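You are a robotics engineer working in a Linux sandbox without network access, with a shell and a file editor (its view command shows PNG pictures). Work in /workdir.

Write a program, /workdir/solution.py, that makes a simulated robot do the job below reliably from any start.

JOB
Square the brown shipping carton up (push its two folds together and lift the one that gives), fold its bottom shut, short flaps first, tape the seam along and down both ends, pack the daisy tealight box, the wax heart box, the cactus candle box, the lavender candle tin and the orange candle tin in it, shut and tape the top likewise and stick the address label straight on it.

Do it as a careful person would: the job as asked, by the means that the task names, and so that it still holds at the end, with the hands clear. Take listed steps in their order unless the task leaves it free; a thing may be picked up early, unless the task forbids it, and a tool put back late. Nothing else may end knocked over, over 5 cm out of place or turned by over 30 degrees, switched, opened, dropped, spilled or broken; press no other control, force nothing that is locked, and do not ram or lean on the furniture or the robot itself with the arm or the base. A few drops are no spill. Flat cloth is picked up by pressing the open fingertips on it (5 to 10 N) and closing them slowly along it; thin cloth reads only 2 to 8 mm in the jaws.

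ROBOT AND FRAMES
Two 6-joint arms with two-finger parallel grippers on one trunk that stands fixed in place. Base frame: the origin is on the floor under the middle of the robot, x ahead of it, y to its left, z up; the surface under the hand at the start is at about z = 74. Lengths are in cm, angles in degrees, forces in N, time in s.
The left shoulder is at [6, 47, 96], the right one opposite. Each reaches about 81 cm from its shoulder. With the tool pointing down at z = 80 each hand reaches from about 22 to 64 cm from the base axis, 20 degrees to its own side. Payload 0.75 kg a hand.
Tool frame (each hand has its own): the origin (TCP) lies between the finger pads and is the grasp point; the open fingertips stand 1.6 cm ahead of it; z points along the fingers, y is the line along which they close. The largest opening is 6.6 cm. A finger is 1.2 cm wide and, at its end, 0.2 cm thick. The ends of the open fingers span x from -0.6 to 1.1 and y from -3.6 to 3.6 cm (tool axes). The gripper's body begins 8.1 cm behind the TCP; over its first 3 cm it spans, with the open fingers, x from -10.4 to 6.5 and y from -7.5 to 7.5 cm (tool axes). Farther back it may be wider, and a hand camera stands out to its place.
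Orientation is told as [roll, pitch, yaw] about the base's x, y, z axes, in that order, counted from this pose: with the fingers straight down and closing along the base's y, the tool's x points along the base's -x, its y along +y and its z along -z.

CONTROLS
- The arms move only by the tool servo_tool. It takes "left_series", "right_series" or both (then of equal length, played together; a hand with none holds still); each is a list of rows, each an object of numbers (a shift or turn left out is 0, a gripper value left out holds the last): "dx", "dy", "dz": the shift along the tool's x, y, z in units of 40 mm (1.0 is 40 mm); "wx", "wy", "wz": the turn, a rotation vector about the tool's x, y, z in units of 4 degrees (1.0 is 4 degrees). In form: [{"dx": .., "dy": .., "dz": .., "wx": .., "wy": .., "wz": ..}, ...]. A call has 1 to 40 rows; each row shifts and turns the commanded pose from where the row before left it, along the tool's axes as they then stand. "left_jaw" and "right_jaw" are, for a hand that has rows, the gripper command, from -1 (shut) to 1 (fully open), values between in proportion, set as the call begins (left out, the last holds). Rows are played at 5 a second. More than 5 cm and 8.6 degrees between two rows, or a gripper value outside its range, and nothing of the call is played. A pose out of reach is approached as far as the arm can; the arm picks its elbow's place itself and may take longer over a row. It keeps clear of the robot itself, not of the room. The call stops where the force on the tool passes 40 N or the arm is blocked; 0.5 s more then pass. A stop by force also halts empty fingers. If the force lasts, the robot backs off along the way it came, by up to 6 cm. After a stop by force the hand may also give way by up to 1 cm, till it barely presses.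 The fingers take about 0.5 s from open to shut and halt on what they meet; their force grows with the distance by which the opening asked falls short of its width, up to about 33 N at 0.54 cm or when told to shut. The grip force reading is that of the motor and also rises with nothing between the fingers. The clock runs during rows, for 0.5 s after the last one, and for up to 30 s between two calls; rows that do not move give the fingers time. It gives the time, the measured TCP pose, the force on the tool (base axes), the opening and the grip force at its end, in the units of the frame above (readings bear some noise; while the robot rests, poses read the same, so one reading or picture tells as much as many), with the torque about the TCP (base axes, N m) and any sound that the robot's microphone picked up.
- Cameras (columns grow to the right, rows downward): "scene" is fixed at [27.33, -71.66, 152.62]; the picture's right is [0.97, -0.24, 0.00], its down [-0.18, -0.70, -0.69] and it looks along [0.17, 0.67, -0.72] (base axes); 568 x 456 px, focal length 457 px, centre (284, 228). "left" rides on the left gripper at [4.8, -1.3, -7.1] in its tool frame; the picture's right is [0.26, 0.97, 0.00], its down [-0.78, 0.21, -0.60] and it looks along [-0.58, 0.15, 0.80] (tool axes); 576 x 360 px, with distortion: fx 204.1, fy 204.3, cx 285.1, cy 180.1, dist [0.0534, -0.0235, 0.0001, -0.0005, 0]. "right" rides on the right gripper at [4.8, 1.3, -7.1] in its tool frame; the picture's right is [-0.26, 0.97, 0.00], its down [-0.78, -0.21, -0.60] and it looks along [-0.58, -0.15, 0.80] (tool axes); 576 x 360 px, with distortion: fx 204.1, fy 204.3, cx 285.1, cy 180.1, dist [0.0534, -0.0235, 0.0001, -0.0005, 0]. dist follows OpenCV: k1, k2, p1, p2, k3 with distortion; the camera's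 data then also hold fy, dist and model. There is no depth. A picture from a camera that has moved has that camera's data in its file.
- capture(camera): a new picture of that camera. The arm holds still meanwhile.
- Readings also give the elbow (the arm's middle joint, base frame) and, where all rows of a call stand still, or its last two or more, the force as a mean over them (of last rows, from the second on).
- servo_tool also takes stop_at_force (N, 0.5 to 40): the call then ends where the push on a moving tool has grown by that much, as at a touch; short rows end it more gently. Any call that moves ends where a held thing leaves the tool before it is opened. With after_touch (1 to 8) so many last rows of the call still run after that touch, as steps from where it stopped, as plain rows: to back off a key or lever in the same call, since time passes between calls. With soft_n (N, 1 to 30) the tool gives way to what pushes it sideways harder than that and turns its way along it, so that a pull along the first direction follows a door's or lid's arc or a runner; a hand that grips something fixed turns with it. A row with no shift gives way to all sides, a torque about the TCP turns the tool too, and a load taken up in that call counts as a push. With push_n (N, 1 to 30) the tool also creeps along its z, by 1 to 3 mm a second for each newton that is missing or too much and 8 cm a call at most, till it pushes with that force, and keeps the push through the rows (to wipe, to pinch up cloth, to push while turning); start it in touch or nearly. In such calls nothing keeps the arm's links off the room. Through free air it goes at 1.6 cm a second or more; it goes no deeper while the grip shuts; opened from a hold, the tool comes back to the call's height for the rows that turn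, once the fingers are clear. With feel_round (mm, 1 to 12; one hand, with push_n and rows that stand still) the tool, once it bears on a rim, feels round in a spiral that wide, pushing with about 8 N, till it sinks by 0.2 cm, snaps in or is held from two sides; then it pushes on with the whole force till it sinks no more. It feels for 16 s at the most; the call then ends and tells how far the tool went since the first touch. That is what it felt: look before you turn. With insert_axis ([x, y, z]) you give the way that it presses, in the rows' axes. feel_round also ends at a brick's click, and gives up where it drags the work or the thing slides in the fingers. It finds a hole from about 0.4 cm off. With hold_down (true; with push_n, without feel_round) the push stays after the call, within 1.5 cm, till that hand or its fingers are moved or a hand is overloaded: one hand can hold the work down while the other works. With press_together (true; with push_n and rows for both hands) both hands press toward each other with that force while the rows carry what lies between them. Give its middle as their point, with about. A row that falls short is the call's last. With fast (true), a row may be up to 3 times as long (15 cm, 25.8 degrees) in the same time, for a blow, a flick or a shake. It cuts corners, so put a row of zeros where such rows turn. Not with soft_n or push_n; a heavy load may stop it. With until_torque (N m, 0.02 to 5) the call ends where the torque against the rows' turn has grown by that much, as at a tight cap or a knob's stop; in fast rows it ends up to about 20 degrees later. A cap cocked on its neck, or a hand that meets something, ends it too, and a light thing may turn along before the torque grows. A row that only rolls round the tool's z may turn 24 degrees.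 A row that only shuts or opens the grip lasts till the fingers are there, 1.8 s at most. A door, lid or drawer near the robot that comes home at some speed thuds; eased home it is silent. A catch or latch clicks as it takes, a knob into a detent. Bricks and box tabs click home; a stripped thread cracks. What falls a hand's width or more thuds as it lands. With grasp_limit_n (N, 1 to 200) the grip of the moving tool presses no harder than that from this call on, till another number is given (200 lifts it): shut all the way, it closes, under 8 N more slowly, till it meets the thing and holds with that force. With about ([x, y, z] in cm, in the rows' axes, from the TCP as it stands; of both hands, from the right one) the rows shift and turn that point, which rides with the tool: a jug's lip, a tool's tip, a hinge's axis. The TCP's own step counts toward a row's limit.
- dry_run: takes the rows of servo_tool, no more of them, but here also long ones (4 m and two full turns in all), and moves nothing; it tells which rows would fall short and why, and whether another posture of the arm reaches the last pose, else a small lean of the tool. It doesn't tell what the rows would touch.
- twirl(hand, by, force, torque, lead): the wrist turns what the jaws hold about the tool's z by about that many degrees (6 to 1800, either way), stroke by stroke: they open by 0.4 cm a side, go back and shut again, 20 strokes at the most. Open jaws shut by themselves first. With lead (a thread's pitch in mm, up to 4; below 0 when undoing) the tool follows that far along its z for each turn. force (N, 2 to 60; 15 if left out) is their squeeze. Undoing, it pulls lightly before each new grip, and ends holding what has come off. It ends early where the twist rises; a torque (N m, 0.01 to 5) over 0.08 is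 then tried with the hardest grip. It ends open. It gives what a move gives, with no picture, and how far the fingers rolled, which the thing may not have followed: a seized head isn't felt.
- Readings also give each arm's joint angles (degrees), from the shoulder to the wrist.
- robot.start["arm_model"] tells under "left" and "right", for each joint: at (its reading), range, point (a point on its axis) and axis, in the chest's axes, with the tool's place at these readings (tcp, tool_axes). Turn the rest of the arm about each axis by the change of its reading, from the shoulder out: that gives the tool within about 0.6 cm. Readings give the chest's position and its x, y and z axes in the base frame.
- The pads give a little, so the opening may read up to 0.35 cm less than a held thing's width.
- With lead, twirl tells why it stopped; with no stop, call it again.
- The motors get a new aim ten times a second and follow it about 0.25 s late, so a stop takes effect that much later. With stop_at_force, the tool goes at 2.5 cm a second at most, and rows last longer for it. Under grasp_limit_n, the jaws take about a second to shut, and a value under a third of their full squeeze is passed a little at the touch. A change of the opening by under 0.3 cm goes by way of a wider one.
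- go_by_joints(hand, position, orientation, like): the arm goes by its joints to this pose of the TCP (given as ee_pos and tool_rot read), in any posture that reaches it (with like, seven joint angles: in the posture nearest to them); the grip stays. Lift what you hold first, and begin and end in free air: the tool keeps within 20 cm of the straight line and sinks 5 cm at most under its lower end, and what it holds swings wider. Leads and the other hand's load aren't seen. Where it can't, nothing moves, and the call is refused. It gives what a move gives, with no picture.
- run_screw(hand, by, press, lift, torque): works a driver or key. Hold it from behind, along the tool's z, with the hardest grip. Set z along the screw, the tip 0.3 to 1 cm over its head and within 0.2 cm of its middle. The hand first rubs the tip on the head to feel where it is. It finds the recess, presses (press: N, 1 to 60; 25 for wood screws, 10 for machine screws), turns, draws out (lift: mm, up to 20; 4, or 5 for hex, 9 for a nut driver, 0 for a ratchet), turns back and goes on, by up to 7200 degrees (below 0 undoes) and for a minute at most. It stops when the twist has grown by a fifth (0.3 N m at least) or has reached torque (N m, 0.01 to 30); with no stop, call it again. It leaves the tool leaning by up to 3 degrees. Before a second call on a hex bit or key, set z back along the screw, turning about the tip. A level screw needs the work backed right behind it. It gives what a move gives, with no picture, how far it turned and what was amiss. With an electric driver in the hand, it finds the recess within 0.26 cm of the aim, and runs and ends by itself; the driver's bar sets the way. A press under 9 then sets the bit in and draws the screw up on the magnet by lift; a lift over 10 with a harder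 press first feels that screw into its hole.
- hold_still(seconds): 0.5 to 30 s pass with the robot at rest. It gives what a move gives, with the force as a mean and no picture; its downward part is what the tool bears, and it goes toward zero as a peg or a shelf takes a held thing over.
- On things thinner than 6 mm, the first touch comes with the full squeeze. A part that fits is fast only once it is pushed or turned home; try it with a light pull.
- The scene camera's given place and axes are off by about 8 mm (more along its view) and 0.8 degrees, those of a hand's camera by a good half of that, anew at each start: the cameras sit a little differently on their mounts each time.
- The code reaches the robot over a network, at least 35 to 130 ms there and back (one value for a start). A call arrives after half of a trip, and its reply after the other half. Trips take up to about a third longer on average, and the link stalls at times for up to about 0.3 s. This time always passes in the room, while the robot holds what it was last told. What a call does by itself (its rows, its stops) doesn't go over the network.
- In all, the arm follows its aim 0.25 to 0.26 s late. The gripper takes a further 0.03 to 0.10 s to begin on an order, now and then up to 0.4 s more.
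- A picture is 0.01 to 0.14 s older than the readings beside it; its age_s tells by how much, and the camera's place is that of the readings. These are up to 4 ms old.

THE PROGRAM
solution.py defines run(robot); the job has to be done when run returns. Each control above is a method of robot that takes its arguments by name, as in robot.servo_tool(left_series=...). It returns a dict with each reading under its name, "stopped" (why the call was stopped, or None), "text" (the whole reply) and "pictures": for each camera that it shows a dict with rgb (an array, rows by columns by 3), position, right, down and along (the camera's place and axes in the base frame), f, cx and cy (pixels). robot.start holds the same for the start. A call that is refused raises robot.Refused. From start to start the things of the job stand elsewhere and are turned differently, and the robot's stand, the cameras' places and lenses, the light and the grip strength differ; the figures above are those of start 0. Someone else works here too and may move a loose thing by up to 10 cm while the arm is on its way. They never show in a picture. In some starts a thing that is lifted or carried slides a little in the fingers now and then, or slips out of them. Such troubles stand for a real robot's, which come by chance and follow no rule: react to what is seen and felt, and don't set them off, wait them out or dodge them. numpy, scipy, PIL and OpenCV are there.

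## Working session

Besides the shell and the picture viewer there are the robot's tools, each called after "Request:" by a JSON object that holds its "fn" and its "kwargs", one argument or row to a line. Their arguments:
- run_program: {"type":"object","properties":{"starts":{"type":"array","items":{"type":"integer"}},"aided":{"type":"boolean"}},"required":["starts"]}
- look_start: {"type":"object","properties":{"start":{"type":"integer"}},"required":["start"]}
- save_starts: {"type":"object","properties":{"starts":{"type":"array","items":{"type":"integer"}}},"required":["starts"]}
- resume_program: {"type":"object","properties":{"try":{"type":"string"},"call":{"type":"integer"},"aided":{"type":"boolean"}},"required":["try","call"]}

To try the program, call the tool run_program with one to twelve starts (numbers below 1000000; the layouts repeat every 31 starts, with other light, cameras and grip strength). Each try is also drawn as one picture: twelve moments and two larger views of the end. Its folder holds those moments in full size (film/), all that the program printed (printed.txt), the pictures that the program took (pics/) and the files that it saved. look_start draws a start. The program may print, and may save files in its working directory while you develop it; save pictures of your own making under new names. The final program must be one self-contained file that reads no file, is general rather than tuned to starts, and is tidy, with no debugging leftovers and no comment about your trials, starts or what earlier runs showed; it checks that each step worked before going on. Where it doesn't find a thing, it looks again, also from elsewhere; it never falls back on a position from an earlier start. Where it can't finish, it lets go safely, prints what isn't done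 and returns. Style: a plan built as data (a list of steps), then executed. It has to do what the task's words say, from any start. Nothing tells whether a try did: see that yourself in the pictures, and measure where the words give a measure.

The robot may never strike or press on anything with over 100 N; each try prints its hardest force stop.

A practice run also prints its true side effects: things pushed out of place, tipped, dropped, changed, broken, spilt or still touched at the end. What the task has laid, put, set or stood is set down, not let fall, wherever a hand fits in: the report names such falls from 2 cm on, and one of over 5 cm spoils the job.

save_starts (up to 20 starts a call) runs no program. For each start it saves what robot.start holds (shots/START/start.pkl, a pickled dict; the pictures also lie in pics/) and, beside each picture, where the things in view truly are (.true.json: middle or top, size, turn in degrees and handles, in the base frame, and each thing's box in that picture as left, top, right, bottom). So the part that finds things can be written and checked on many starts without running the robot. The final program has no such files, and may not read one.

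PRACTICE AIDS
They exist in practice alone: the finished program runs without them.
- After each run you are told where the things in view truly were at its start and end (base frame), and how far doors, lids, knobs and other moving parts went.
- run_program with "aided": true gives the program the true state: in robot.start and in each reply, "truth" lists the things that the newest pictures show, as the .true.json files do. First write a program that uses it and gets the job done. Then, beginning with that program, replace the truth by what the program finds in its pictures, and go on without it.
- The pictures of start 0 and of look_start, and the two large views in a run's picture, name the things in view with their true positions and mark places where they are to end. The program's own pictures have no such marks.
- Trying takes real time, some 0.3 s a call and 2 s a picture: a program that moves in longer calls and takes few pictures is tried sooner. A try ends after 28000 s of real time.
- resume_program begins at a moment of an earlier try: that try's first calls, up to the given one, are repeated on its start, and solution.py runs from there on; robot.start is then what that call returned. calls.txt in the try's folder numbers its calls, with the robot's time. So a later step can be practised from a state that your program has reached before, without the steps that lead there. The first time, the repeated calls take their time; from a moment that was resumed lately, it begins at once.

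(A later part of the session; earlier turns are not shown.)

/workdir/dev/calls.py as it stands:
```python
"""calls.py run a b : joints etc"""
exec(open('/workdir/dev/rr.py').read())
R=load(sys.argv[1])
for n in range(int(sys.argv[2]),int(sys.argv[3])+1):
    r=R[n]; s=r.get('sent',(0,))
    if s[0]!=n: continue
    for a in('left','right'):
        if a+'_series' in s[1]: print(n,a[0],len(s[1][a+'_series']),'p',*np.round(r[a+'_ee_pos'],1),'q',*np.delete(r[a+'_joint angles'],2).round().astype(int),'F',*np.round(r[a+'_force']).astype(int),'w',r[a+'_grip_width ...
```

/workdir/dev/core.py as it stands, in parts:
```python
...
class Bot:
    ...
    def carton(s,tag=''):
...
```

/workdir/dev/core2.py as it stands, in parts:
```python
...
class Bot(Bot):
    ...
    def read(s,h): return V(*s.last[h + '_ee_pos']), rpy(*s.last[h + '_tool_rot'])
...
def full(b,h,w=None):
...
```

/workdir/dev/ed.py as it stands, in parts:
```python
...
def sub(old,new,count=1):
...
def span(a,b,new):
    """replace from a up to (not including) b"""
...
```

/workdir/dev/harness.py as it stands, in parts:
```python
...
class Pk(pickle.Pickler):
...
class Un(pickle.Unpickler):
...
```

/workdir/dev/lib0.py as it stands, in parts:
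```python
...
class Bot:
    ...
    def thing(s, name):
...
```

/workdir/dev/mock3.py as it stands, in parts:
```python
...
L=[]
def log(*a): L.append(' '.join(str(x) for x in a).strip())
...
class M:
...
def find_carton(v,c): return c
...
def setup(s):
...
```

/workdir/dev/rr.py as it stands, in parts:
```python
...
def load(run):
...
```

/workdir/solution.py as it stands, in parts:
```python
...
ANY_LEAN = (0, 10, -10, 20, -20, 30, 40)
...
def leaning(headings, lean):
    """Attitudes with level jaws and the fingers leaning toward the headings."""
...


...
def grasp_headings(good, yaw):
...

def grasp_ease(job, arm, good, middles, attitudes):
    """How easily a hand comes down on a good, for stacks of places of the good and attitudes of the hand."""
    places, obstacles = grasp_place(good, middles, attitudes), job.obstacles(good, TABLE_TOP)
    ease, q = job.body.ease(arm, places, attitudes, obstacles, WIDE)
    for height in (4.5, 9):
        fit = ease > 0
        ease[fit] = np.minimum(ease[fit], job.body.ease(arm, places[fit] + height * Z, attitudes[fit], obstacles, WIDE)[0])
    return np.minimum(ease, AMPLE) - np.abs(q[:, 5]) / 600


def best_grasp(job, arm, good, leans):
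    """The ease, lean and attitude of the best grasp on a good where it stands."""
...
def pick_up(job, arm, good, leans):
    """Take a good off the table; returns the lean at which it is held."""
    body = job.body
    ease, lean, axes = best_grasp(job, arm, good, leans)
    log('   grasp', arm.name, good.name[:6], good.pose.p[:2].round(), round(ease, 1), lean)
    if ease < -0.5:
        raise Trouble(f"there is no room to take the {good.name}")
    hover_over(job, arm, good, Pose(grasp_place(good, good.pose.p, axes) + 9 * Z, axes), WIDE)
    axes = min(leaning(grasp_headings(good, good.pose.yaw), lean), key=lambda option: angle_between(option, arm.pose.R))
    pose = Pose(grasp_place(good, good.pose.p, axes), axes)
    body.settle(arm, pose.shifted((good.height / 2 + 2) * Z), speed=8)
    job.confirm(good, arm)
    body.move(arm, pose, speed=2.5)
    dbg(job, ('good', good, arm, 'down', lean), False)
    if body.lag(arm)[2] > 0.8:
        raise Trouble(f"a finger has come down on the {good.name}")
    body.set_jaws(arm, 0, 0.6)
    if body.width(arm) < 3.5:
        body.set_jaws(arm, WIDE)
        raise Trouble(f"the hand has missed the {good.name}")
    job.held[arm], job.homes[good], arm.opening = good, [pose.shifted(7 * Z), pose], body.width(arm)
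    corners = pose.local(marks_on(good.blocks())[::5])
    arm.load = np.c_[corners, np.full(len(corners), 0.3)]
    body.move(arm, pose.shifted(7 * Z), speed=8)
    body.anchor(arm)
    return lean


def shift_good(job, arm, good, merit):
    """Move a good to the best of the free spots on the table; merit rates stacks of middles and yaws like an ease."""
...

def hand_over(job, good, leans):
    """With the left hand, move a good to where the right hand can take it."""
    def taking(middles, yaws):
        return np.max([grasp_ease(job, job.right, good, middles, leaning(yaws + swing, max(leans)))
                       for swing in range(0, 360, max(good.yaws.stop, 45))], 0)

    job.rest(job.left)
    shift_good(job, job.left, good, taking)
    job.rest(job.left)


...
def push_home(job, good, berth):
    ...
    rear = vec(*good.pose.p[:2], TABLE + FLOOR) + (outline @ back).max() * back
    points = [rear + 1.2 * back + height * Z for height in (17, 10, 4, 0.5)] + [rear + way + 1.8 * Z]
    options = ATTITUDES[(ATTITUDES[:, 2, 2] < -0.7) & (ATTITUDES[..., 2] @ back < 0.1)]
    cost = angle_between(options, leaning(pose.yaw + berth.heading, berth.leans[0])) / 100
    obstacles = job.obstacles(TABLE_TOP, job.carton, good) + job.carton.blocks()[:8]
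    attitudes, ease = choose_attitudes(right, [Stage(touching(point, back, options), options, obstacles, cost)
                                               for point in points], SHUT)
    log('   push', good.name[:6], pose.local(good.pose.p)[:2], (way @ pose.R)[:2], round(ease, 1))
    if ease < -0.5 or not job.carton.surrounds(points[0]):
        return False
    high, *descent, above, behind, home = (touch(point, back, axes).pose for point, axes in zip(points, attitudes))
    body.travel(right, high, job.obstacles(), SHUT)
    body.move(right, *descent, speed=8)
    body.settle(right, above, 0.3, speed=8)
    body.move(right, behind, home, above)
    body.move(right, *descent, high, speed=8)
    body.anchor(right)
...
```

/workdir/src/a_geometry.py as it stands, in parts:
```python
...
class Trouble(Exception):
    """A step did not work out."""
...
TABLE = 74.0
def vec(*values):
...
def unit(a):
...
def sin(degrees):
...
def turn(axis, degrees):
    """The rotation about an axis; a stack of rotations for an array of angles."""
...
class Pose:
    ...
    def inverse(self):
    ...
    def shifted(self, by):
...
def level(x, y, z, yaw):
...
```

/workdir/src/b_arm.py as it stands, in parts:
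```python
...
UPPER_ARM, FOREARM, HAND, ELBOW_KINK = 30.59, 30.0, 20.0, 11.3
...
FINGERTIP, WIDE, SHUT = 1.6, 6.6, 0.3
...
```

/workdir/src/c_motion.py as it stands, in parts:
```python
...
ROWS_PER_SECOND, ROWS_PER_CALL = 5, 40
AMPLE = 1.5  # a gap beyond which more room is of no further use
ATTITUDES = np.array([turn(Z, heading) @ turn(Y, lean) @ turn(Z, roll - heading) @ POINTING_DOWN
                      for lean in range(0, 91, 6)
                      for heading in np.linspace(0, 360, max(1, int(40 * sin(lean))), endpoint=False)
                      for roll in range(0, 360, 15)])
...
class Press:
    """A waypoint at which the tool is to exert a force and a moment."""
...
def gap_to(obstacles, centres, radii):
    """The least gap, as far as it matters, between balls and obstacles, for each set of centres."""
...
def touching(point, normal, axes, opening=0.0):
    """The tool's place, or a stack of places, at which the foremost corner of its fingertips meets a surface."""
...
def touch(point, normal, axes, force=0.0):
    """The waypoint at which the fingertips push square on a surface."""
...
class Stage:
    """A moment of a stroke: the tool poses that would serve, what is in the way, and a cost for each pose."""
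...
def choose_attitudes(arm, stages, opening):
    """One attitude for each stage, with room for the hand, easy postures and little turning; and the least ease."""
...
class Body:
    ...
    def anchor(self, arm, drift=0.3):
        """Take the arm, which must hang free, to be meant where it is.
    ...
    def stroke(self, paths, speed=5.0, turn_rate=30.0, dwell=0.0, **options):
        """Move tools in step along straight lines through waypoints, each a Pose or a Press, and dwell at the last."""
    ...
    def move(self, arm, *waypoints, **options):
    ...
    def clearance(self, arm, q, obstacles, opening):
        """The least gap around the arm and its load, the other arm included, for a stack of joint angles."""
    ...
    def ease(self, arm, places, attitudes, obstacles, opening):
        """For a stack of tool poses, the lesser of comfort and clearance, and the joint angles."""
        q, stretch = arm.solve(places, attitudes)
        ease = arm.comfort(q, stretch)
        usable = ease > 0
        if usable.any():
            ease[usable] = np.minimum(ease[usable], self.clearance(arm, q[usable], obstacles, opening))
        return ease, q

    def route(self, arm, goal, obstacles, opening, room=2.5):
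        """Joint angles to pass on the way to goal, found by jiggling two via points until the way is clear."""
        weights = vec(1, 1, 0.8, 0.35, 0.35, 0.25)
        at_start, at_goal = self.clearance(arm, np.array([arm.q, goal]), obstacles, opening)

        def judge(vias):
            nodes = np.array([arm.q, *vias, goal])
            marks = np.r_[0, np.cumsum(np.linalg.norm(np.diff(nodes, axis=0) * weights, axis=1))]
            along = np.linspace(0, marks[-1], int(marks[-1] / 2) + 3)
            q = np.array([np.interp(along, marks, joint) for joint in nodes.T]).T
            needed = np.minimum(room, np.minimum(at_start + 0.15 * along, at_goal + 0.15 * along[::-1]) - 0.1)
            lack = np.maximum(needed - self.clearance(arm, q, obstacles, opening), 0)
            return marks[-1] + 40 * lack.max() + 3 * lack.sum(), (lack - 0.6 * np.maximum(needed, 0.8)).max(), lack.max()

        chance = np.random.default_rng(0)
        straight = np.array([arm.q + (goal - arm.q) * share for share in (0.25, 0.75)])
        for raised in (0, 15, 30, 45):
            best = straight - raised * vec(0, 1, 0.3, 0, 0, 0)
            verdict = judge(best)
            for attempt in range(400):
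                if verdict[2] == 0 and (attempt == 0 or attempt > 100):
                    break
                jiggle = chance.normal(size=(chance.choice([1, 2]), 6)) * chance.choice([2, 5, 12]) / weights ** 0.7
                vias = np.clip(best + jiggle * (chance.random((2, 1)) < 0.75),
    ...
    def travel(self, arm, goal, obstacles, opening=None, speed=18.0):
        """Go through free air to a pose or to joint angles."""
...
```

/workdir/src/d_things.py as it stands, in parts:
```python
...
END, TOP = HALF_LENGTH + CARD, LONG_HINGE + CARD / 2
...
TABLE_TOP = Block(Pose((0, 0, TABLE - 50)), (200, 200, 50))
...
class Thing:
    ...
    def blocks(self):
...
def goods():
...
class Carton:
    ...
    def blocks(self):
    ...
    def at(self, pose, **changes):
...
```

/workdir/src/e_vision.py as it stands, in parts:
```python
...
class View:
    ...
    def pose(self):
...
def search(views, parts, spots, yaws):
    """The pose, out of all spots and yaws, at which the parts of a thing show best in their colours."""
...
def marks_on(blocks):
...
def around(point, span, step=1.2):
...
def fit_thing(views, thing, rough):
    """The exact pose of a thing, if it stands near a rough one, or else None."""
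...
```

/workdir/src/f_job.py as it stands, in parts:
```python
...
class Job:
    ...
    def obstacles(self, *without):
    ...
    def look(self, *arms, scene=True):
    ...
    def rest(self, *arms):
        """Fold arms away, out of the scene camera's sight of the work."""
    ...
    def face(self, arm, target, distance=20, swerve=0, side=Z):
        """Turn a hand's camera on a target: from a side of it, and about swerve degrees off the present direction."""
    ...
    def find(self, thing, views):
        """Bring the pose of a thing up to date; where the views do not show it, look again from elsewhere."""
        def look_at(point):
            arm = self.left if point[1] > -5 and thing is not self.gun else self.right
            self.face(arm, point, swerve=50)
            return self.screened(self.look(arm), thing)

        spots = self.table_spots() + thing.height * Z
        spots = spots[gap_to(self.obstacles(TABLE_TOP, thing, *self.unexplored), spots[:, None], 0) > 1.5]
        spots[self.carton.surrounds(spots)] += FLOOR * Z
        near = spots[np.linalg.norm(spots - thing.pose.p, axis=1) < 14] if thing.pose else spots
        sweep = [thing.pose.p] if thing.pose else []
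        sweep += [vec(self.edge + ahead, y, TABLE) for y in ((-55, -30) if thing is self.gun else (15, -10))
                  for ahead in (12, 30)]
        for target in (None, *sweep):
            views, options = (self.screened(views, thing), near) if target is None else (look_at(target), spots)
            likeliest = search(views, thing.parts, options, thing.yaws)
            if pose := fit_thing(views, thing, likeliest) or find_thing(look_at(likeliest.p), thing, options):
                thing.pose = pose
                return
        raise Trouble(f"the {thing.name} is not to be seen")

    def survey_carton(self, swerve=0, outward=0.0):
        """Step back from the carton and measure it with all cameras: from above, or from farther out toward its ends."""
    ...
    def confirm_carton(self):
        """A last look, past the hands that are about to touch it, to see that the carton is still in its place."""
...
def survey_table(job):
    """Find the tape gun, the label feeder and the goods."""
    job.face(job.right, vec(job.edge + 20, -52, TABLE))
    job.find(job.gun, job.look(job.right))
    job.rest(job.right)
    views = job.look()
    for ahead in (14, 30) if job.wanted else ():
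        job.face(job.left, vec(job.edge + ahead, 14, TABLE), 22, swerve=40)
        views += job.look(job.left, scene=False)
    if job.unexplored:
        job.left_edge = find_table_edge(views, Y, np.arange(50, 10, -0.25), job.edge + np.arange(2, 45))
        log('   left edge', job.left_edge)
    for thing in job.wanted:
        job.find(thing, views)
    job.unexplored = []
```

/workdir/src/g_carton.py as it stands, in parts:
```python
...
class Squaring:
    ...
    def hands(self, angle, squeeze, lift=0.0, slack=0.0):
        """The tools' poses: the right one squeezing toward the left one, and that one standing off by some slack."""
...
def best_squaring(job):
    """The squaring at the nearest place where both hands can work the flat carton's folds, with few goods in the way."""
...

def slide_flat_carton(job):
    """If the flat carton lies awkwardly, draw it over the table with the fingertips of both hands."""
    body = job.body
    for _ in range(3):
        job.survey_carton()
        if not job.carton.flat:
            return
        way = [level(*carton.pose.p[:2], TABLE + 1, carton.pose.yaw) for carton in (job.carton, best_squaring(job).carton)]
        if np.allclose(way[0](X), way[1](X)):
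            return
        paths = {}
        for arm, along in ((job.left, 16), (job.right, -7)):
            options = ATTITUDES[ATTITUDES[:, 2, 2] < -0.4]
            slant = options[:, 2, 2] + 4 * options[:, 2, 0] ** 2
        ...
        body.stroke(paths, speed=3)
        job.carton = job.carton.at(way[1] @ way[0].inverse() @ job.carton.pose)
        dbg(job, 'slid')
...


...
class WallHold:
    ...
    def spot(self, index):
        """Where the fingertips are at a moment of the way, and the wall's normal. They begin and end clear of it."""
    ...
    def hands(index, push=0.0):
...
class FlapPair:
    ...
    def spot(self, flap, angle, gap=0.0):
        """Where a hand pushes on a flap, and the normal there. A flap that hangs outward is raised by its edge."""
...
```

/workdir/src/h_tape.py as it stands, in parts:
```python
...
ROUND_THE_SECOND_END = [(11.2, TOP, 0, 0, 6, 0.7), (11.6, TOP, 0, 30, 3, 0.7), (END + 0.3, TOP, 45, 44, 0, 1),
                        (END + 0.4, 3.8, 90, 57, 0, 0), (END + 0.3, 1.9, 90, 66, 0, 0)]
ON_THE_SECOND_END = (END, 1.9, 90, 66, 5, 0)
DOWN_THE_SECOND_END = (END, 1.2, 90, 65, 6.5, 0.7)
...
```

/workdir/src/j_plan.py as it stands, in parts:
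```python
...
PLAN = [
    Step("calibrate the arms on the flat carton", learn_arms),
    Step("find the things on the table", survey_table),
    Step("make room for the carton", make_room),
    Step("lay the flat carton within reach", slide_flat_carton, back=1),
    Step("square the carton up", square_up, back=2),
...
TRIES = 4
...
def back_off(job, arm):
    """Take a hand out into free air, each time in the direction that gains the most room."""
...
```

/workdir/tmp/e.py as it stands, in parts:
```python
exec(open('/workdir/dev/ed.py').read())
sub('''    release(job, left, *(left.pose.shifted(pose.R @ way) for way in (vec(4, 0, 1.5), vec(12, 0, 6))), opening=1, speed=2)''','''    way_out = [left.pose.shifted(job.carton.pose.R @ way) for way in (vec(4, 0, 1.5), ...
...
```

```bash
cd /workdir && python3 - <<'E'
exec(open('/workdir/dev/ed.py').read())
sub("spots[:, None], 0) > 1.5]","spots[:, None], 0) > 0.5]")
E
dev/sp 093_start119 280 330 | cut -c1-150; dev/sp 093_start113 180 300 | grep -v "find tape" | cut -c1-150; python3 dev/calls.py 093_start113 217 224; ls runs/093_start119 | grep "^c\(30\|32\).*png" | tr '\n' ' '
```

```text
== mark 280 t=614.0 cpu=41 next 13: pack the daisy tealight box
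 spot [42.25 3.5 75.2] 45 1.0 0.9
 grasp left daisy [48 17] -0.2 0
 find daisy [48 17] 86 [0.08 0.09 1.33] 1.0 1.0
#289 down daisy l 0 in tool [0 -0 1.5] in carton [34.7 -17 -4] yaw -19 tilt 0 w 6.56 lag [-0 0.1 0.3] d=[-0.3 0.2 -0] dyaw=0
 grasp right daisy [42 4] 0.9 17
 find daisy [42.1 3.5] 45 [0.12 0.12 1.72] 1.0 1.0
#303 !!TROUBLE the daisy tealight box has been moved pack/pick_up/confirm d=[-0.3 0.2 -0] dyaw=0 tilt 90 lW 90 B:92,?,90,90 T:0,?,-46,?
 carton 0 [40.2 -21.1] 105 0 [0 -0 -50 -45] 0.05 0.92
 find tape g [51.3 -50.7] -155 [0.16 0.15 1.52] 0.2 0.5
 find tape g [40.1 -54] 6 [0.08 0.12 0.64] 1.0 1.0
 find label [62.2 6.1] -12 [0.05 0.03 0.48] 0.83 1.0
 find daisy [48.9 -0.8] 44 [0.13 0.12 2.02] 0.76 0.83
 find wax he [41.4 17.9] 91 [0.05 0.06 1.18] 0.94 1.0
 find cactus [34.4 6.8] 6 [0.1 0.14 3.15] 0.6 0.88
 find lavend [57.4 18.4] 0 [0.05 0.05 0] 0.88 1.0
 find orange [65.8 19.4] 0 [0.07 0.05 0] 0.83 1.0
 spot [42.25 3.5 75.2] 45 1.0 0.8
 grasp left daisy [49 -1] -3.7 0
#323 !!TROUBLE there is no room to take the daisy tealight box pack/hand_over/shift_good/pick_up d=[-0.3 0.2 -0] dyaw=0 tilt 90 lW 90 rW 90 B:?,?,?,90
 carton 0 [40.3 -21.2] 105 0 [-1 0 -51 -44] 0.05 0.94
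 find tape g [51.3 -50.8] -155 [0.16 0.17 1.69] 0.2 0.5
 find tape g [40.1 -54] 6 [0.08 0.12 0.63] 1.0 1.0
 find label [62.3 6] -11 [0.06 0.04 0.49] 0.73 1.0
 find daisy [49.1 -0.8] 43 [0.1 0.09 2.07] 0.85 0.74
 find wax he [41.4 17.9] 91 [0.06 0.06 1.1] 0.95 1.0
 find cactus [34.4 6.8] 8 [0.08 0.06 1.73] 0.78 1.0
 find lavend [57.3 18.4] 0 [0.04 0.04 0] 0.92 1.0
 find orange [65.6 19.3] 0 [0.08 0.07 0] 0.76 0.97
 spot [42.25 3.5 75.2] 45 1.0 0.8
 grasp left daisy [49 -1] -3.9 0
#184 hang [0 -0.5 0.1] [0 -3 -0] 25.0
#185 hang [0 -0.6 0.1] [-0 -3 0] 15.2
#186 hang [-0 -0.5 0.1] [0 -3 -0] 24.7
 carton 0 [39.9 -17.4] 134 0 [90 90 90 90] 0.08 0.85
 in hand [-0.55 0.01 -0.02 -0.1 -0.73 0.13]
#194 tape ready est [-15.1 -0.7 0.8] -58 true [-14.9 0.5 0.7] -58 rips 0 d=[0.3 0.8 0] dyaw=0
#195 tape [-12.4 0.6 -90 -58 4 0 0] est [-13.4 -0.6 1.6] -58 true [-13.5 0.8 0.9] -57 rips 1 
#196 tape [-12.4 3.7 -90 -63 5 2 0] est [-12.9 -0.5 5.5] -64 true [-13.4 1.1 3.4] -58 rips 1 
#197 tape [-11.5 6.3 0 -32 0 2.5 0] est [-10.6 -1.4 8.5] -33 true [-11 -0 7.8] -32 rips 0 
#198 tape [-11.3 5.2 0 -22 8 2 0] est [-11.1 -1.2 6.7] -22 true [-10.7 0.8 6.5] -24 rips 1 
#199 tape [-8.6 5.2 0 -15 9 0.7 0] est [-9.2 -1.1 6.6] -14 true [-8.5 0.9 6.5] -17 rips 1 
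#200 tape [-5.3 5.2 0 -15 9 0.7 0] est [-5.9 -1 6.5] -14 true [-5.3 0.9 6.5] -17 rips 1 
#201 tape [-2 5.2 0 -15 9 0.7 0] est [-2.6 -1.1 6.4] -14 true [-1.9 0.7 6.5] -17 rips 1 
 beside 1.7 6.0
#206 tape [1.2 5.2 0 -15 9 0.7 0] est [0.6 -1 6.4] -14 true [1.5 0.8 6.4] -17 rips 1 
#207 tape [4.4 5.2 0 -15 9 0.7 0] est [4 -1 6.4] -14 true [4.9 1 6.5] -18 rips 1 
#208 tape [7.6 5.2 0 -15 9 0.7 0] est [7 -0.9 6.3] -14 true [7.7 1 6.5] -17 rips 1 
#209 tape [10.6 5.2 0 -15 9 0.7 0] est [10 -0.9 6.2] -14 true [10.8 1 6.5] -17 rips 1 
#211 tape [12.6 1.9 90 66 0 0 0] est [13.8 -2.1 2.3] 66 true [13.7 -0.1 1.9] 63 rips 0 
#212 tape [12.4 1.9 90 66 5 0 0] est [12.5 -2 2.6] 67 true [13.8 0.6 0.2] 58 rips 0 
 TEXT 213 ['heard: snap, rip']
#213 tape [12.4 2.2 90 66 6.5 0 0] est [12.1 -2 3.3] 68 true [14 1.2 0.7] 57 rips 1 SNAP 
#214 tape [12.4 1.2 90 65 8 0.7 0] est [11.7 -1.7 2.5] 67 true [14 1.8 -0.5] 55 rips 0 
#215 far wall d=[0.3 0.5 0] dyaw=0 tilt 90 lW 88 rW 88 B:92,93,90,90 T:0,?,?,? lag [-0.2 -0.1 0.1] [1.2 -0.8 0.7]
#216 tape [12.4 1.2 90 50 5.2 1 0] est [11.3 -1.5 2.1] 53 true [14.3 2.1 -0.1] 41 rips 0 
#217 tape [12.4 1.2 90 42 5.2 1 0] est [11.5 -1.7 1.9] 45 true [14.7 2 0.1] 33 rips 0 SNAP 
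 state d=[0.3 0.3 0] dyaw=0 tilt 90 lW 88 rW 88 B:92,93,90,90 T:0,?,?,?
== mark 219 t=476.3 cpu=21 next 9: put the tape gun back
 TEXT 220 ["right hand out of reach, approached as far as the arm can: row 17 (row 17: the arm can't take that pose from this posture; short by 3.2 cm
#221 !!TROUBLE a move ended early: out of reach return_gun/put_back/travel/play d=[0.3 0.3 0] dyaw=0 tilt 90 lW 88 rW 88 B:92,93,90,90 T:?,0,2,?
 TEXT 222 ["right hand out of reach, approached as far as the arm can: row 1 (row 1: the arm can't take that pose from this posture; short by 1.7 cm a
#223 !!TROUBLE a move ended early: out of reach let_go/put_back/travel/play d=[0.3 0.3 0] dyaw=0 tilt 90 lW 88 rW 88 B:92,93,90,90 T:?,0,2,?
 carton 0 [40.2 -17.2] 134 0 [90 90 55 60] 0.08 0.48
 carton 15 [22.9 -20.3] 162 0 [90 90 54 55] 0.29 0.07
 carton 0 [40.1 -17.2] 134 0 [90 90 54 54] 0.05 0.55
 carton 15 [29.5 -12.9] 163 0 [90 90 54 59] 0.2 0.18
#271 !!TROUBLE the tape gun is not to be seen take_stock/survey_table/find d=[0.3 0.6 0] dyaw=0 tilt 90 lW 88 rW 88 B:92,93,90,90 T:?,0,?,?
 state d=[0.3 0.6 0] dyaw=0 tilt 90 lW 88 rW 88 B:92,93,90,90 T:0,?,?,?
== mark 278 t=568.7 cpu=36 next 10: check the bottom's tape
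 carton 0 [40.1 -16.9] 135 0 [90 90 90 89] 0.06 0.81
 taped [0 0.01 0.01 0.19]
 carton 0 [40.1 -16.9] 135 0 [90 90 90 89] 0.04 0.82
 taped [0.01 0.01 0.01 0.18]
 carton 0 [40.1 -16.9] 135 0 [90 90 90 88] 0.04 0.82
 taped [0.01 0.01 0.01 0.19]
#294 !!TROUBLE the tape does not lie all along the seam and down both ends check_tape d=[0.3 0.8 0] dyaw=-1 tilt 90 lW 88 rW 88 B:92,93,90,90 T:0,0,?,
 carton 0 [40.2 -17.2] 133 0 [90 90 54 61] 0.07 0.64
 carton 15 [40.2 -17.2] 133 0 [90 90 54 61] 0.07 0.64
 find label [60.6 5.3] -36 [0.04 0.04 0.46] 0.72 1.0
 find daisy [40 16.3] 76 [0.05 0.08 0.96] 0.97 1.0
 find wax he [30.2 13.9] 89 [0.07 0.06 1.36] 0.93 1.0
 find cactus [29.9 1.7] -1 [0.07 0.1 2.11] 0.69 1.0
 find lavend [48.2 5.8] 0 [0.04 0.06 0] 0.93 1.0
 find orange [48.9 15] 0 [0.06 0.05 0] 0.54 1.0
 carton 0 [40.1 -17.1] 133 0 [90 90 61 77] 0.06 0.65
 carton 15 [40.1 -17.1] 133 0 [90 90 61 77] 0.06 0.65
 flaps [1.5 0.9] [-36, -36, -36, -36] [0, 0, 0, 0]
 carton 0 [40.3 -16.8] 132 0 [90 90 72 85] 0.08 0.79
217 r 5 p 26.7 0.0 106.1 q 86 22 79 -63 79 40 F -2 17 -4 w 2.44
218 r 14 p 29.0 -3.0 116.5 q 77 9 72 -42 74 30 F -1 2 -10 w 2.27
219 l 9 p 41.6 -9.6 102.3 q 49 45 40 36 62 -48 F -13 14 -4 w 0.21
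220 r 40 p 18.8 -39.8 137.8 q 52 -35 60 -18 109 30 F 0 0 3 w 2.18
222 r 36 p 18.8 -39.6 137.7 q 55 -35 60 -19 110 31 F 0 0 5 w 2.18
224 l 9 p 35.9 2.0 108.1 q 50 20 64 19 72 -42 F 10 -12 4 w 0.21
c302_r.png c303_s.png c307_s.png c308_l.png c309_r.png c321_l.png c323_s.png c326_s.png c327_l.png c328_r.png 
```

```bash
cd /workdir && grep -h -A1 "tape \[12.6 *1.9 90" runs/09[0-3]_*/log.txt runs/087_*/log.txt | grep "12.4" | sed -E 's/ +/ /g; s/\[ /[/g' | awk '{for(i=1;i<=NF;i++)if($i=="true"){z=$(i+3);sub(/\]/,"",z);print z, $(i+2), $NF=="SNAP", $(i+5),$(i+6),$(i+7)}}' | sed 's/rips//' | sort -n | awk '{printf "%s/%s:%s  ",$1,$2,($4+0>9?$5:$4)}'; echo; grep -h "tape \[12.6 *1.9 90" runs/09[0-3]_*/log.txt runs/087_*/log.txt | grep -o "rips ." | sort | uniq -c
```

```text
-0.2/0.8:1  -0.2/0.9:1  -0.1/-0.:1  -0.1/-0.9:0  0./-0.3:1  0.1/-2.2:0  0.2/0.6:0  0.2/0.8:1  0.3/-0.6:1  0.3/-1.3:1  0.4/-0.1:1  0.4/-0.7:1  0.4/0.3:1  0.5/1.6:1  0.6/-0.1:1  0.6/-0.4:1  0.6/-1.:1  0.7/-0.6:1  0.7/-1.2:1  0.8/-0.8:1  0.8/-1.2:1  0.8/0.4:1  0.9/-0.4:1  1./-0.3:1  1.1/-0.3:1  1.1/-0.7:1  1.1/-1.:1  1.1/0.4:1  1.2/0.2:1  1.3/-0.:1  1.3/-0.2:1  1.3/-1.2:1  1.3/-1.3:0  1.4/-0.1:1  1.4/-0.7:1  1.4/-0.8:1  1.5/-0.4:1  1.5/-1.1:1  1.5/0.1:1  1.7/-0.3:1  1.7/-0.4:1  1.8/-0.2:1  1.8/-0.3:1  1.8/-0.5:1  
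     39 rips 0
      5 rips 1
```

```bash
cd /workdir && python3 - <<'E'
exec(open('/workdir/dev/ed.py').read())
sub("(END + 0.4, 3.8, 90, 57, 0, 0), (END + 0.3, 1.9, 90, 66, 0, 0)]","(END + 0.4, 4, 90, 57, 0, 0), (END + 0.3, 2.6, 90, 66, 0, 0)]")
sub("ON_THE_SECOND_END = (END, 1.9, 90, 66, 5, 0)","ON_THE_SECOND_END = (END, 2.6, 90, 66, 5, 0)")
# route: keep the wrist off the waist's axis
span('''        weights = vec(1, 1, 0.8, 0.35, 0.35, 0.25)
        at_start''','''        def judge(vias):''','''        def leeway(q):
            off_axis = UPPER_ARM * sin(q[:, 1] + ELBOW_KINK) + FOREARM * sin(q[:, 1] + q[:, 2])
            return np.minimum(self.clearance(arm, q, obstacles, opening), off_axis - 7)  # the waist locks under the wrist

''')
sub("lack = np.maximum(needed - self.clearance(arm, q, obstacles, opening), 0)","lack = np.maximum(needed - leeway(q), 0)")
sub('''        chance = np.random.default_rng(0)
''','''        weights, chance = vec(1, 1, 0.8, 0.35, 0.35, 0.25), np.random.default_rng(0)
        at_start, at_goal = leeway(np.array([arm.q, goal]))
''')
# survey: not for a held gun
sub('''    job.face(job.right, vec(job.edge + 20, -52, TABLE))
    job.find(job.gun, job.look(job.right))
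''','''    if job.right not in job.held:
        job.face(job.right, vec(job.edge + 20, -52, TABLE))
        job.find(job.gun, job.look(job.right))
''')
sub('''    for thing in job.wanted:
        job.find(thing, views)
''','''    for thing in job.wanted:
        if thing not in job.held.values():
            job.find(thing, views)
''')
# dragging
span('''def slide_flat_carton(job):''','''        job.carton = job.carton.at(way[1] @ way[0].inverse()''','''def prepare_drag(job, arm, spots, force):
    """Bring the shut fingers over a spot on a thing; returns the waypoints by which they draw it to a second spot."""
    options = ATTITUDES[ATTITUDES[:, 2, 2] < -0.4]
    slant = options[:, 2, 2] + 4 * options[:, 2, 0] ** 2
    stages = [Stage(touching(spot, Z, options), options, job.obstacles(), slant) for spot in spots]
    first, last = choose_attitudes(arm, stages, SHUT)[0]
    job.body.travel(arm, touch(spots[0] + 3 * Z, Z, first).pose, job.obstacles(), SHUT)
    drawn = touch(spots[1], Z, last, force)
    return [touch(spots[0], Z, first), touch(spots[0], Z, first, force),
            Press(drawn.pose, drawn.force + 0.43 * force * unit(spots[1] - spots[0] + 1e-6)), drawn.pose,
            drawn.pose.shifted(4 * Z)]


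def slide_flat_carton(job):
    """If the flat carton lies awkwardly, draw it over the table with the fingertips of both hands."""
    for _ in range(3):
        job.survey_carton()
        if not job.carton.flat:
            return
        way = [level(*carton.pose.p[:2], TABLE + 1, carton.pose.yaw) for carton in (job.carton, best_squaring(job).carton)]
        if np.allclose(way[0](X), way[1](X)):
            return
        paths = {arm: prepare_drag(job, arm, [pose(along, 0, 0) for pose in way], 7)
                 for arm, along in ((job.left, 16), (job.right, -7))}
        job.confirm_carton()
        job.body.stroke(paths, speed=3)
''')
sub('''def hand_over(job, good, leans):''','''def draw_out(job, good):
    """With the left hand's fingertips on its top, draw a good out of a corner that is too tight to grasp it in."""
    body, left, start = job.body, job.left, good.pose.p
    middles = around(start, 12, 1.5)
    middles = middles[(middles[:, 0] > job.edge + 5) & (middles[:, 1] < job.left_edge - 5)]
    room = np.min([gap_to(job.obstacles(good, TABLE_TOP), marks_on(good.blocks()) + share * (middles - start)[:, None], 0)
                   + 1 - share for share in np.linspace(0.2, 1, 5)], 0)
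    ease = np.max([grasp_ease(job, left, good, middles, leaning(np.full(len(middles), heading), 0))
                   for heading in grasp_headings(good, good.pose.yaw)], 0)
    way = middles[(np.minimum(room, ease) - np.linalg.norm(middles - start, axis=1) / 15).argmax()] - start
    log('   draw out', start[:2], way[:2], np.minimum(room, ease).max().round(1))
    top = start + good.height * Z
    body.move(left, *prepare_drag(job, left, (top, top + way), 4), speed=3)
    body.anchor(left)
    good.pose = good.pose.shifted(way)
    job.face(left, good.pose.p)
    job.find(good, job.look(left))


def hand_over(job, good, leans):''')
sub('''    job.rest(job.left)
    shift_good(job, job.left, good, taking)
''','''    job.rest(job.right)
    if best_grasp(job, job.left, good, ANY_LEAN)[0] < TIGHT:
        draw_out(job, good)
    shift_good(job, job.left, good, taking)
''')
sub("    if ease < -0.5:\n        raise Trouble(f\"there is no room","    if ease < TIGHT:\n        raise Trouble(f\"there is no room")
sub("if ease < -0.5 or not job.carton","if ease < TIGHT or not job.carton")
sub("AMPLE = 1.5  # a gap beyond which more room is of no further use\n","AMPLE = 1.5  # a gap beyond which more room is of no further use\nTIGHT = -0.5  # the least gap that will do, since the balls that cover a hand stand out beyond it\n")
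E
cat dev/mock3.py
```

```text
"""plan-only run on the true layouts: python3 dev/mock3.py first-step last-step layouts..."""
import sys,os,json,glob,pickle
exec(open('/workdir/dev/rr.py').read())
L=[]
def log(*a): L.append(' '.join(str(x) for x in a).strip())
def dbg(*a): pass
class M:
    Refused=KeyError; n=0
    def servo_tool(s,**k):
        b=s.job.body; r=dict(b.reading,text='heard: rip',stopped=None); r['clock']=round(r['clock']+k.get('seconds',0)+.7+max([len(v) for v in k.values() if isinstance(v,list)]+[0])/5,1); s.n+=1
        for a in b.arms:
            r[a.name+'_joint angles']=np.insert(a.q-a.zero_error,2,0)
            if a.name+'_jaw' in k:
                w=a.opening
                if w==0:
                    for t in s.job.standing():
                        if t is not s.job.feeder and np.linalg.norm(t.pose.p-a.pose.p)<(6 if t is s.job.gun else 2): w=2.1 if t is s.job.gun else 2*t.bulk[0].half[1] if 'box' in t.name else 5
                r[a.name+'_grip_width']=w
        return r
    hold_still=servo_tool
def find_thing(v,t,s): return t.pose or job.carton.pose@Pose((0,4,TOP))
def find_carton(v,c): return c
def see_which_way_up(j): j.survey_carton(0,1.2)
def gun_in_hand(j,v): return GUN_HANG
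def refine(v,m,s,r=0): return np.zeros(len(s)),np.zeros(len(s)),1
Job.look=lambda *a,**k:[]
def setup(s):
    import re
    for f in sorted(glob.glob('/workdir/runs/*/log.txt'))[::-1]:
        run=f.split('/')[-2]; k=re.search(r'mark (\d+).*next 2:',open(f).read())
        if k and int(run.split('start')[1])%31==s: break
    job=job_at(run,int(k[1])); m=job.body.robot=M(); m.job=job
    if not hasattr(job,'left_edge'): job.left_edge=max(g.pose.p[1] for g in job.goods)+7
    return job
if __name__=='__main__':
    a,b=int(sys.argv[1]),int(sys.argv[2])
    for s in map(int,sys.argv[3:]):
        job=setup(s); print(f'## {s} edge {job.edge} carton {job.carton.pose.p[:2].round()} {job.carton.pose.yaw:.0f}',flush=True)
        for i,st in enumerate(PLAN[:b+1]):
            if i<2 or st.action.__name__.startswith('check'): continue
            L.clear(); bad=None
            try: st.action(job,*st.arguments)
            except Trouble as e: bad=f'!!{e} {[f.name for f in traceback.extract_tb(e.__traceback__)[1:]]}'
            L[:]=[l for l in L if not l.startswith('packed')]
            if i>=a and L or bad: print(i,' '.join('; '.join(L).split()).replace('. ',' ').replace('.]',']'),bad or '')
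            if bad: break
        else: print('done t',job.body.reading['clock'],'calls',job.body.robot.n)
```

```bash
cd /workdir && python3 - <<'E'
exec(open('/workdir/dev/ed.py').read())
sub('''    job.find(good, job.look(left))


def hand_over''','''    job.find(good, job.look(left))
    job.rest(left)


def hand_over''')
s=open('dev/mock3.py').read()
s=s.replace("def find_carton(v,c): return c","def fit_thing(v,t,s): return t.pose\ndef search(*a): return None\ndef find_carton(v,c): return c")
open('dev/mock3.py','w').write(s)
E
cat > dev/mock4.py <<'E'
"""random displacement of goods during packing: python3 dev/mock4.py trials layouts..."""
import sys; name=__name__; __name__='x'; exec(open('/workdir/dev/mock3.py').read())
import io
def clone(job):
    f=io.BytesIO(); r=job.body.robot; job.body.robot=None; Pk(f).dump(job); job.body.robot=r; f.seek(0); j=Un(f).load(); j.body.robot=M(); j.body.robot.job=j; return j
rng=np.random.default_rng(int(sys.argv[2]))
todo=[None]
def confirm(job,thing,arm):
    if todo[0]==arm.name:
        todo[0]=None
        for _ in range(200):
            d=turn(Z,rng.uniform(0,360))[:,0]*rng.uniform(5,10); p=thing.pose.p+d
            if gap_to(job.obstacles(thing,TABLE_TOP),marks_on(thing.blocks())+d,0)>1 and p[0]>job.edge+4 and p[1]<job.left_edge-4:
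                thing.pose=thing.pose.shifted(d); log('MOVED',p[:2].round(),round(thing.pose.yaw)); raise Trouble('moved')
Job.confirm=confirm
for s in map(int,sys.argv[2:]):
    job=setup(s)
    for st in PLAN[2:13]:
        if not st.action.__name__.startswith('check'): st.action(job,*st.arguments)
    for st in PLAN[13:15]:
        for t in range(int(sys.argv[1])):
            j=clone(job); todo[0]=('right','left')[t%3==2]; L.clear(); bad=[]
            for k in range(3):
                try: st.action(j,*st.arguments); break
                except Trouble as e:
                    bad.append(f'{e} {"/".join(f.name for f in traceback.extract_tb(e.__traceback__)[2:])}')
                    try: back_off(j,j.right); back_off(j,j.left); j.rest(j.left,j.right)
                    except Trouble as e: bad.append(f'recover {e}')
            else: bad.append('FAILED')
            print(s,st.what[9:14],'; '.join(' '.join(l.split()) for l in L if l.startswith(('MOVED','draw','grasp')))[:210],bad[1:],flush=True)
        todo[0]=None; st.action(job,*st.arguments)
E
(timeout 550 python3 dev/mock4.py 6 26 3 5 7 9 11 13 15 > tmp/m5.txt 2>&1 & timeout 550 python3 dev/mock4.py 6 21 20 2 4 6 8 14 17 > tmp/m6.txt 2>&1; wait); cat tmp/m5.txt tmp/m6.txt | wc -l; cat tmp/m5.txt tmp/m6.txt | grep -c draw; cat tmp/m5.txt tmp/m6.txt | grep "draw\|'\]\|Error" | sed 's/.*MOVED//' | cut -c1-330 | head -40
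```

```text
192
11
 [50. 7.] 45; draw out [50.05 7.03] [-3. 1.5] 1.4; grasp left daisy [47. 9.] 1.3 0; grasp right daisy [42. 4.] 0.9 17 []
 [48. 2.] 45; draw out [47.77 1.73] [-3. 4.5] 1.4; grasp left daisy [45. 6.] 1.3 0; grasp right daisy [42. 4.] 0.9 17 []
 [40. -2.] 45; draw out [40.41 -2.42] [3. 7.5] 1.4; grasp left daisy [43. 5.] 1.3 0; grasp right daisy [42. 4.] 0.9 17 []
 [41. -2.] 45; draw out [40.88 -2.3 ] [3. 9.] 1.4; grasp left wax he [44. 7.] 1.4 0; grasp right wax he [42. 4.] 1.0 17 []
 [34. 15.] -90; draw out [34.43 14.93] [ 1.5 -10.5] 1.0; grasp left daisy [36. 4.] 1.4 10; grasp right daisy [34. 2.] 1.4 17 []
 [46. -2.] 15; draw out [45.9 -1.92] [-6. 4.5] 1.4; grasp left daisy [40. 3.] 1.3 0; grasp right daisy [39. 2.] 1.4 17 []
 [42. -2.] 15; draw out [42.22 -1.87] [-4.5 3. ] 1.4; grasp left daisy [38. 1.] 1.4 0; grasp right daisy [39. 2.] 1.4 17 []
 [43. -3.] 15; draw out [42.91 -3.04] [-4.5 4.5] 1.4; grasp left daisy [38. 1.] 1.4 0; grasp right daisy [31. 0.] 1.5 17 []
 [66. 25.] 101; draw out [66.25 25.18] [-9. 1.5] 1.4; grasp left wax he [57. 27.] 1.4 0; grasp right wax he [32. 4.] 1.4 17 []
 [67. 27.] 101; draw out [66.66 27.08] [-9. -1.5] 1.4; grasp left wax he [58. 26.] 1.4 0; grasp right wax he [32. 4.] 1.4 17 []
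 [45. 3.] 85; draw out [45.35 3.25] [-4.5 3. ] 1.4; grasp left daisy [41. 6.] 1.4 0; grasp right daisy [40. 4.] 1.5 17 []
 [36. -2.] -120; grasp left wax he [36. -2.] -0.2 -10; grasp left wax he [36. -2.] -0.2 -10 ['the left arm does not reach [36.1 -2.2 85.5] (joints [ 62.  65.  22.  -9.  99. -59.]) hand_over/shift_good/pick_up/hover_over/travel/joints_for', 'the left arm does not reach [36.1 -2.2 85.5] (joints [ 62.  65.  22.  -9.  99. -59.]) han
 [36. -2.] -120; grasp left wax he [36. -2.] -0.1 -10; grasp left wax he [36. -2.] -0.1 -10 ['the left arm does not reach [36.1 -2.2 85.5] (joints [ 62.  64.  23.  -9.  98. -59.]) hand_over/shift_good/pick_up/hover_over/travel/joints_for', 'the left arm does not reach [36.1 -2.2 85.5] (joints [ 62.  64.  23.  -9.  98. -59.]) han
```

```bash
cd /workdir && python3 - <<'E'
exec(open('/workdir/dev/ed.py').read())
sub("        usable = ease > 0\n","        usable = ease > TIGHT\n")
sub("        fit = ease > 0\n","        fit = ease > TIGHT\n")
sub("    if best_grasp(job, job.left, good, ANY_LEAN)[0] < TIGHT:","    if best_grasp(job, job.left, good, ANY_LEAN)[0] < 0:")
E
cat > dev/x93.py <<'E'
RESUME='093_start119',280; UNTIL=14; TRIES=3
def HOOK(job):
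    body,left=job.body,job.left; job.rest(job.right,left)
    for i,way in((2,(-1,7,0)),(3,(-3,2,0)),(1,(-1,-8,0))):
        good=job.goods[i]; way=vec(*way); top=good.pose.p+good.height*Z; want=good.pose.p+way; y=good.pose.yaw
        body.move(left,*prepare_drag(job,left,(top,top+way),4),speed=3); body.anchor(left); good.pose=good.pose.shifted(way)
        job.face(left,good.pose.p); job.find(good,job.look(left)); log('DRAG',good.name,way,good.pose.p-want,good.pose.yaw-y)
E
dev/b x93.py
```

```text
(no output)
```

Request:
{"fn": "resume_program", "kwargs": {
  "try": "093_start119",
  "call": 280,
  "aided": true
}}

```text
start 119: the program ran to its end; ended at 756 s after 69 calls; force stops 0; side effects: none; picture: runs/094_start119/film.png
truly, at the start (base frame, cm): daisy tealight box middle [47.9, 16.5, 75.2], turned -94.0 degrees; brown shipping carton inside top [41.3, -13.2, 82.8], turned -100.0 degrees; wax heart box middle [41.2, 17.5, 75.3], turned -89.0 degrees; cactus candle box middle [34.3, 6.4, 76.0], turned -172.0 degrees; lavender candle tin middle [48.4, 5.9, 75.9], turned -105.0 degrees; orange candle tin middle [65.4, 18.9, 75.9], turned 158.0 degrees; address label middle [61.9, 5.7, 81.5], turned -101.0 degrees; brown shipping carton left bottom flap middle [37.4, -9.0, 74.9], turned to 0.0 degrees (shut 90.0, open 0.0); brown shipping carton front bottom flap middle [36.4, -12.3, 74.2], turned to 0.0 degrees (shut 90.0, open 0.0); brown shipping carton left wall middle [46.3, -10.5, 74.9], turned to 2.0 degrees (shut 90.0, open 0.0); brown shipping carton back bottom flap middle [33.4, -29.1, 75.2], turned to 0.0 degrees (shut 90.0, open 0.0); brown shipping carton back wall middle [42.7, -30.7, 75.2], turned to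 178.0 degrees (shut 90.0, open 0.0); brown shipping carton right bottom flap middle [33.2, -32.6, 74.5], turned to -0.0 degrees (shut 90.0, open 0.0); brown shipping carton left top flap middle [55.1, -12.1, 74.9], turned to 0.0 degrees (shut 90.0, open 0.0); brown shipping carton front top flap middle [54.9, -15.7, 74.2], turned to 0.0 degrees (shut 90.0, open 0.0); brown shipping carton right wall middle [42.1, -34.2, 74.5], turned to 2.0 degrees (shut 90.0, open 0.0)
truly, at the end (base frame, cm): brown shipping carton middle [48.5, -19.3, 79.2], turned -75.0 degrees; daisy tealight box middle [41.2, -11.7, 76.0], turned -170.0 degrees; brown shipping carton inside top [40.1, -21.5, 74.8], turned -75.0 degrees; wax heart box middle [40.8, 9.3, 75.3], turned -89.0 degrees; cactus candle box middle [33.3, 13.4, 76.0], turned -172.0 degrees; lavender candle tin middle [54.2, 13.1, 75.9], turned -91.0 degrees; orange candle tin middle [65.4, 18.9, 75.9], turned 158.0 degrees; address label middle [61.9, 5.7, 81.5], turned -101.0 degrees; brown shipping carton left top flap middle [37.0, -9.7, 88.2], turned to 0.0 degrees (shut 90.0, open 0.0); brown shipping carton back top flap middle [28.5, -24.5, 87.1], turned to -50.2 degrees (shut 90.0, open 0.0); brown shipping carton right top flap middle [43.2, -33.3, 88.2], turned to 0.0 degrees (shut 90.0, open 0.0); brown shipping carton left wall middle [37.0, -9.7, 79.2], turned to 89.8 degrees (shut 90.0, open 0.0); brown shipping carton front top flap middle [51.5, -18.5, 87.3], turned to -46.4 degrees (shut 90.0, open 0.0); brown shipping carton back wall middle [31.7, -23.7, 79.2], turned to 90.2 degrees (shut 90.0, open 0.0); brown shipping carton right wall middle [43.2, -33.3, 79.2], turned to 89.8 degrees (shut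 90.0, open 0.0); brown shipping carton left bottom flap middle [38.1, -13.9, 74.6], turned to 90.3 degrees (shut 90.0, open 0.0)
truly, parts that move: brown shipping carton left bottom flap turns from 90 (shut) to 0 (open) degrees: 0 at the start, 0 to 151.4 on the way, 90.3 at the end; brown shipping carton front bottom flap turns from 90 (shut) to 0 (open) degrees: 0 at the start, 0 to 90.6 on the way, 90.3 at the end; brown shipping carton left wall turns from 90 (shut) to 0 (open) degrees: 2 at the start, 2 to 135 on the way, 89.8 at the end; brown shipping carton back bottom flap turns from 90 (shut) to 0 (open) degrees: 0 at the start, 0 to 90.6 on the way, 90.3 at the end; brown shipping carton back wall turns from 90 (shut) to 0 (open) degrees: 178 at the start, 45 to 178 on the way, 90.2 at the end; brown shipping carton right bottom flap turns from 90 (shut) to 0 (open) degrees: -0 at the start, -0 to 154.7 on the way, 91.1 at the end; brown shipping carton left top flap turns from 90 (shut) to 0 (open) degrees: 0 at the start, 0 to 0 on the way, 0 at the end; brown shipping carton front top flap turns from 90 (shut) to 0 (open) degrees: 0 at the start, -83.1 to 6 on the way, -46.4 at the end
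```

```bash
cd /workdir && cut -c1-170 runs/$(ls runs | tail -1)/log.txt | tail -50
```

```text
   find cactus [33.6 13.6] 7 [0.07 0.1  2.06] 0.63 1.0
DRAG cactus candle box [-1.  7.  0.] [0.16 0.02 0.  ] -0.733892176827049
   find lavend [54.4 13.5] 0 [0.05 0.07 0.  ] 0.85 1.0
DRAG lavender candle tin [-3.  2.  0.] [ 0.17 -7.01  0.  ] 30.00000000000003
   find wax he [41.2  9.7] 92 [0.06 0.08 1.39] 0.99 1.0
DRAG wax heart box [-1. -8.  0.] [ 0.58 -0.13  0.  ] -0.029681255478394064
   spot [34.75  0.5  75.2 ] 15 1.4 1.4
   grasp left daisy  [48. 17.] 0.5 -10
   find daisy  [48.  16.9] 86 [0.07 0.09 1.19] 0.98 1.0
#308 down daisy  l -10 in tool [ 0.8 -0.2  1.1] in carton [ 34.7 -17.   -4. ] yaw -19 tilt 0 w 6.62 lag [-0.3  0.2 -0.2]  d=[-0.3  0.2 -0. ] dyaw=0
   grasp right daisy  [35.  0.] 1.4 17
   find daisy  [34.5  0.5] 15 [0.15 0.08 1.71] 1.0 1.0
#322 down daisy  r 17 in tool [0.7 0.  0.9] in carton [22.2  0.3 -4. ] yaw -90 tilt 0 w 6.58 lag [-0.  -0.2 -0.3] 
   carton 0 [ 40.2 -21.1] 104 0 [  0.  -1. -51. -45.] 0.08 0.88
#335 in 0 daisy  r 0 in tool [ 0.7 -0.3  0.9] in carton [ 2.7 -2.7 -3.1] yaw 89 tilt 1 w 4.45 lag [-0.   0.1  0. ] 
   push daisy  [ 2.8 -2.8] [ 6.6 -0.2] 1.3
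   carton 0 [ 40.2 -21.2] 105 0 [  0.   0. -51. -47.] 0.05 0.94
   find daisy  [ 41.7 -11.1] 10 [0.08 0.07 1.34] 0.77 1.0
   packed at [ 9.41 -3.98 -3.37]
#349 truly daisy  r 0 in tool [-3.8 13.2 29.6] in carton [ 8.9 -3.3 -3.2] yaw 85 tilt 0 w 6.6 lag [-0.1 -0.   0.2] 
   state d=[-0.2  0.2 -0. ] dyaw=0 tilt 90 lW 90 rW 90 B:90,?,?,? T:0,0,-46,-50
== mark 349 t=755.5 cpu=6 next 14: pack the wax heart box
FINISHED
wall 138 cpu 6
```

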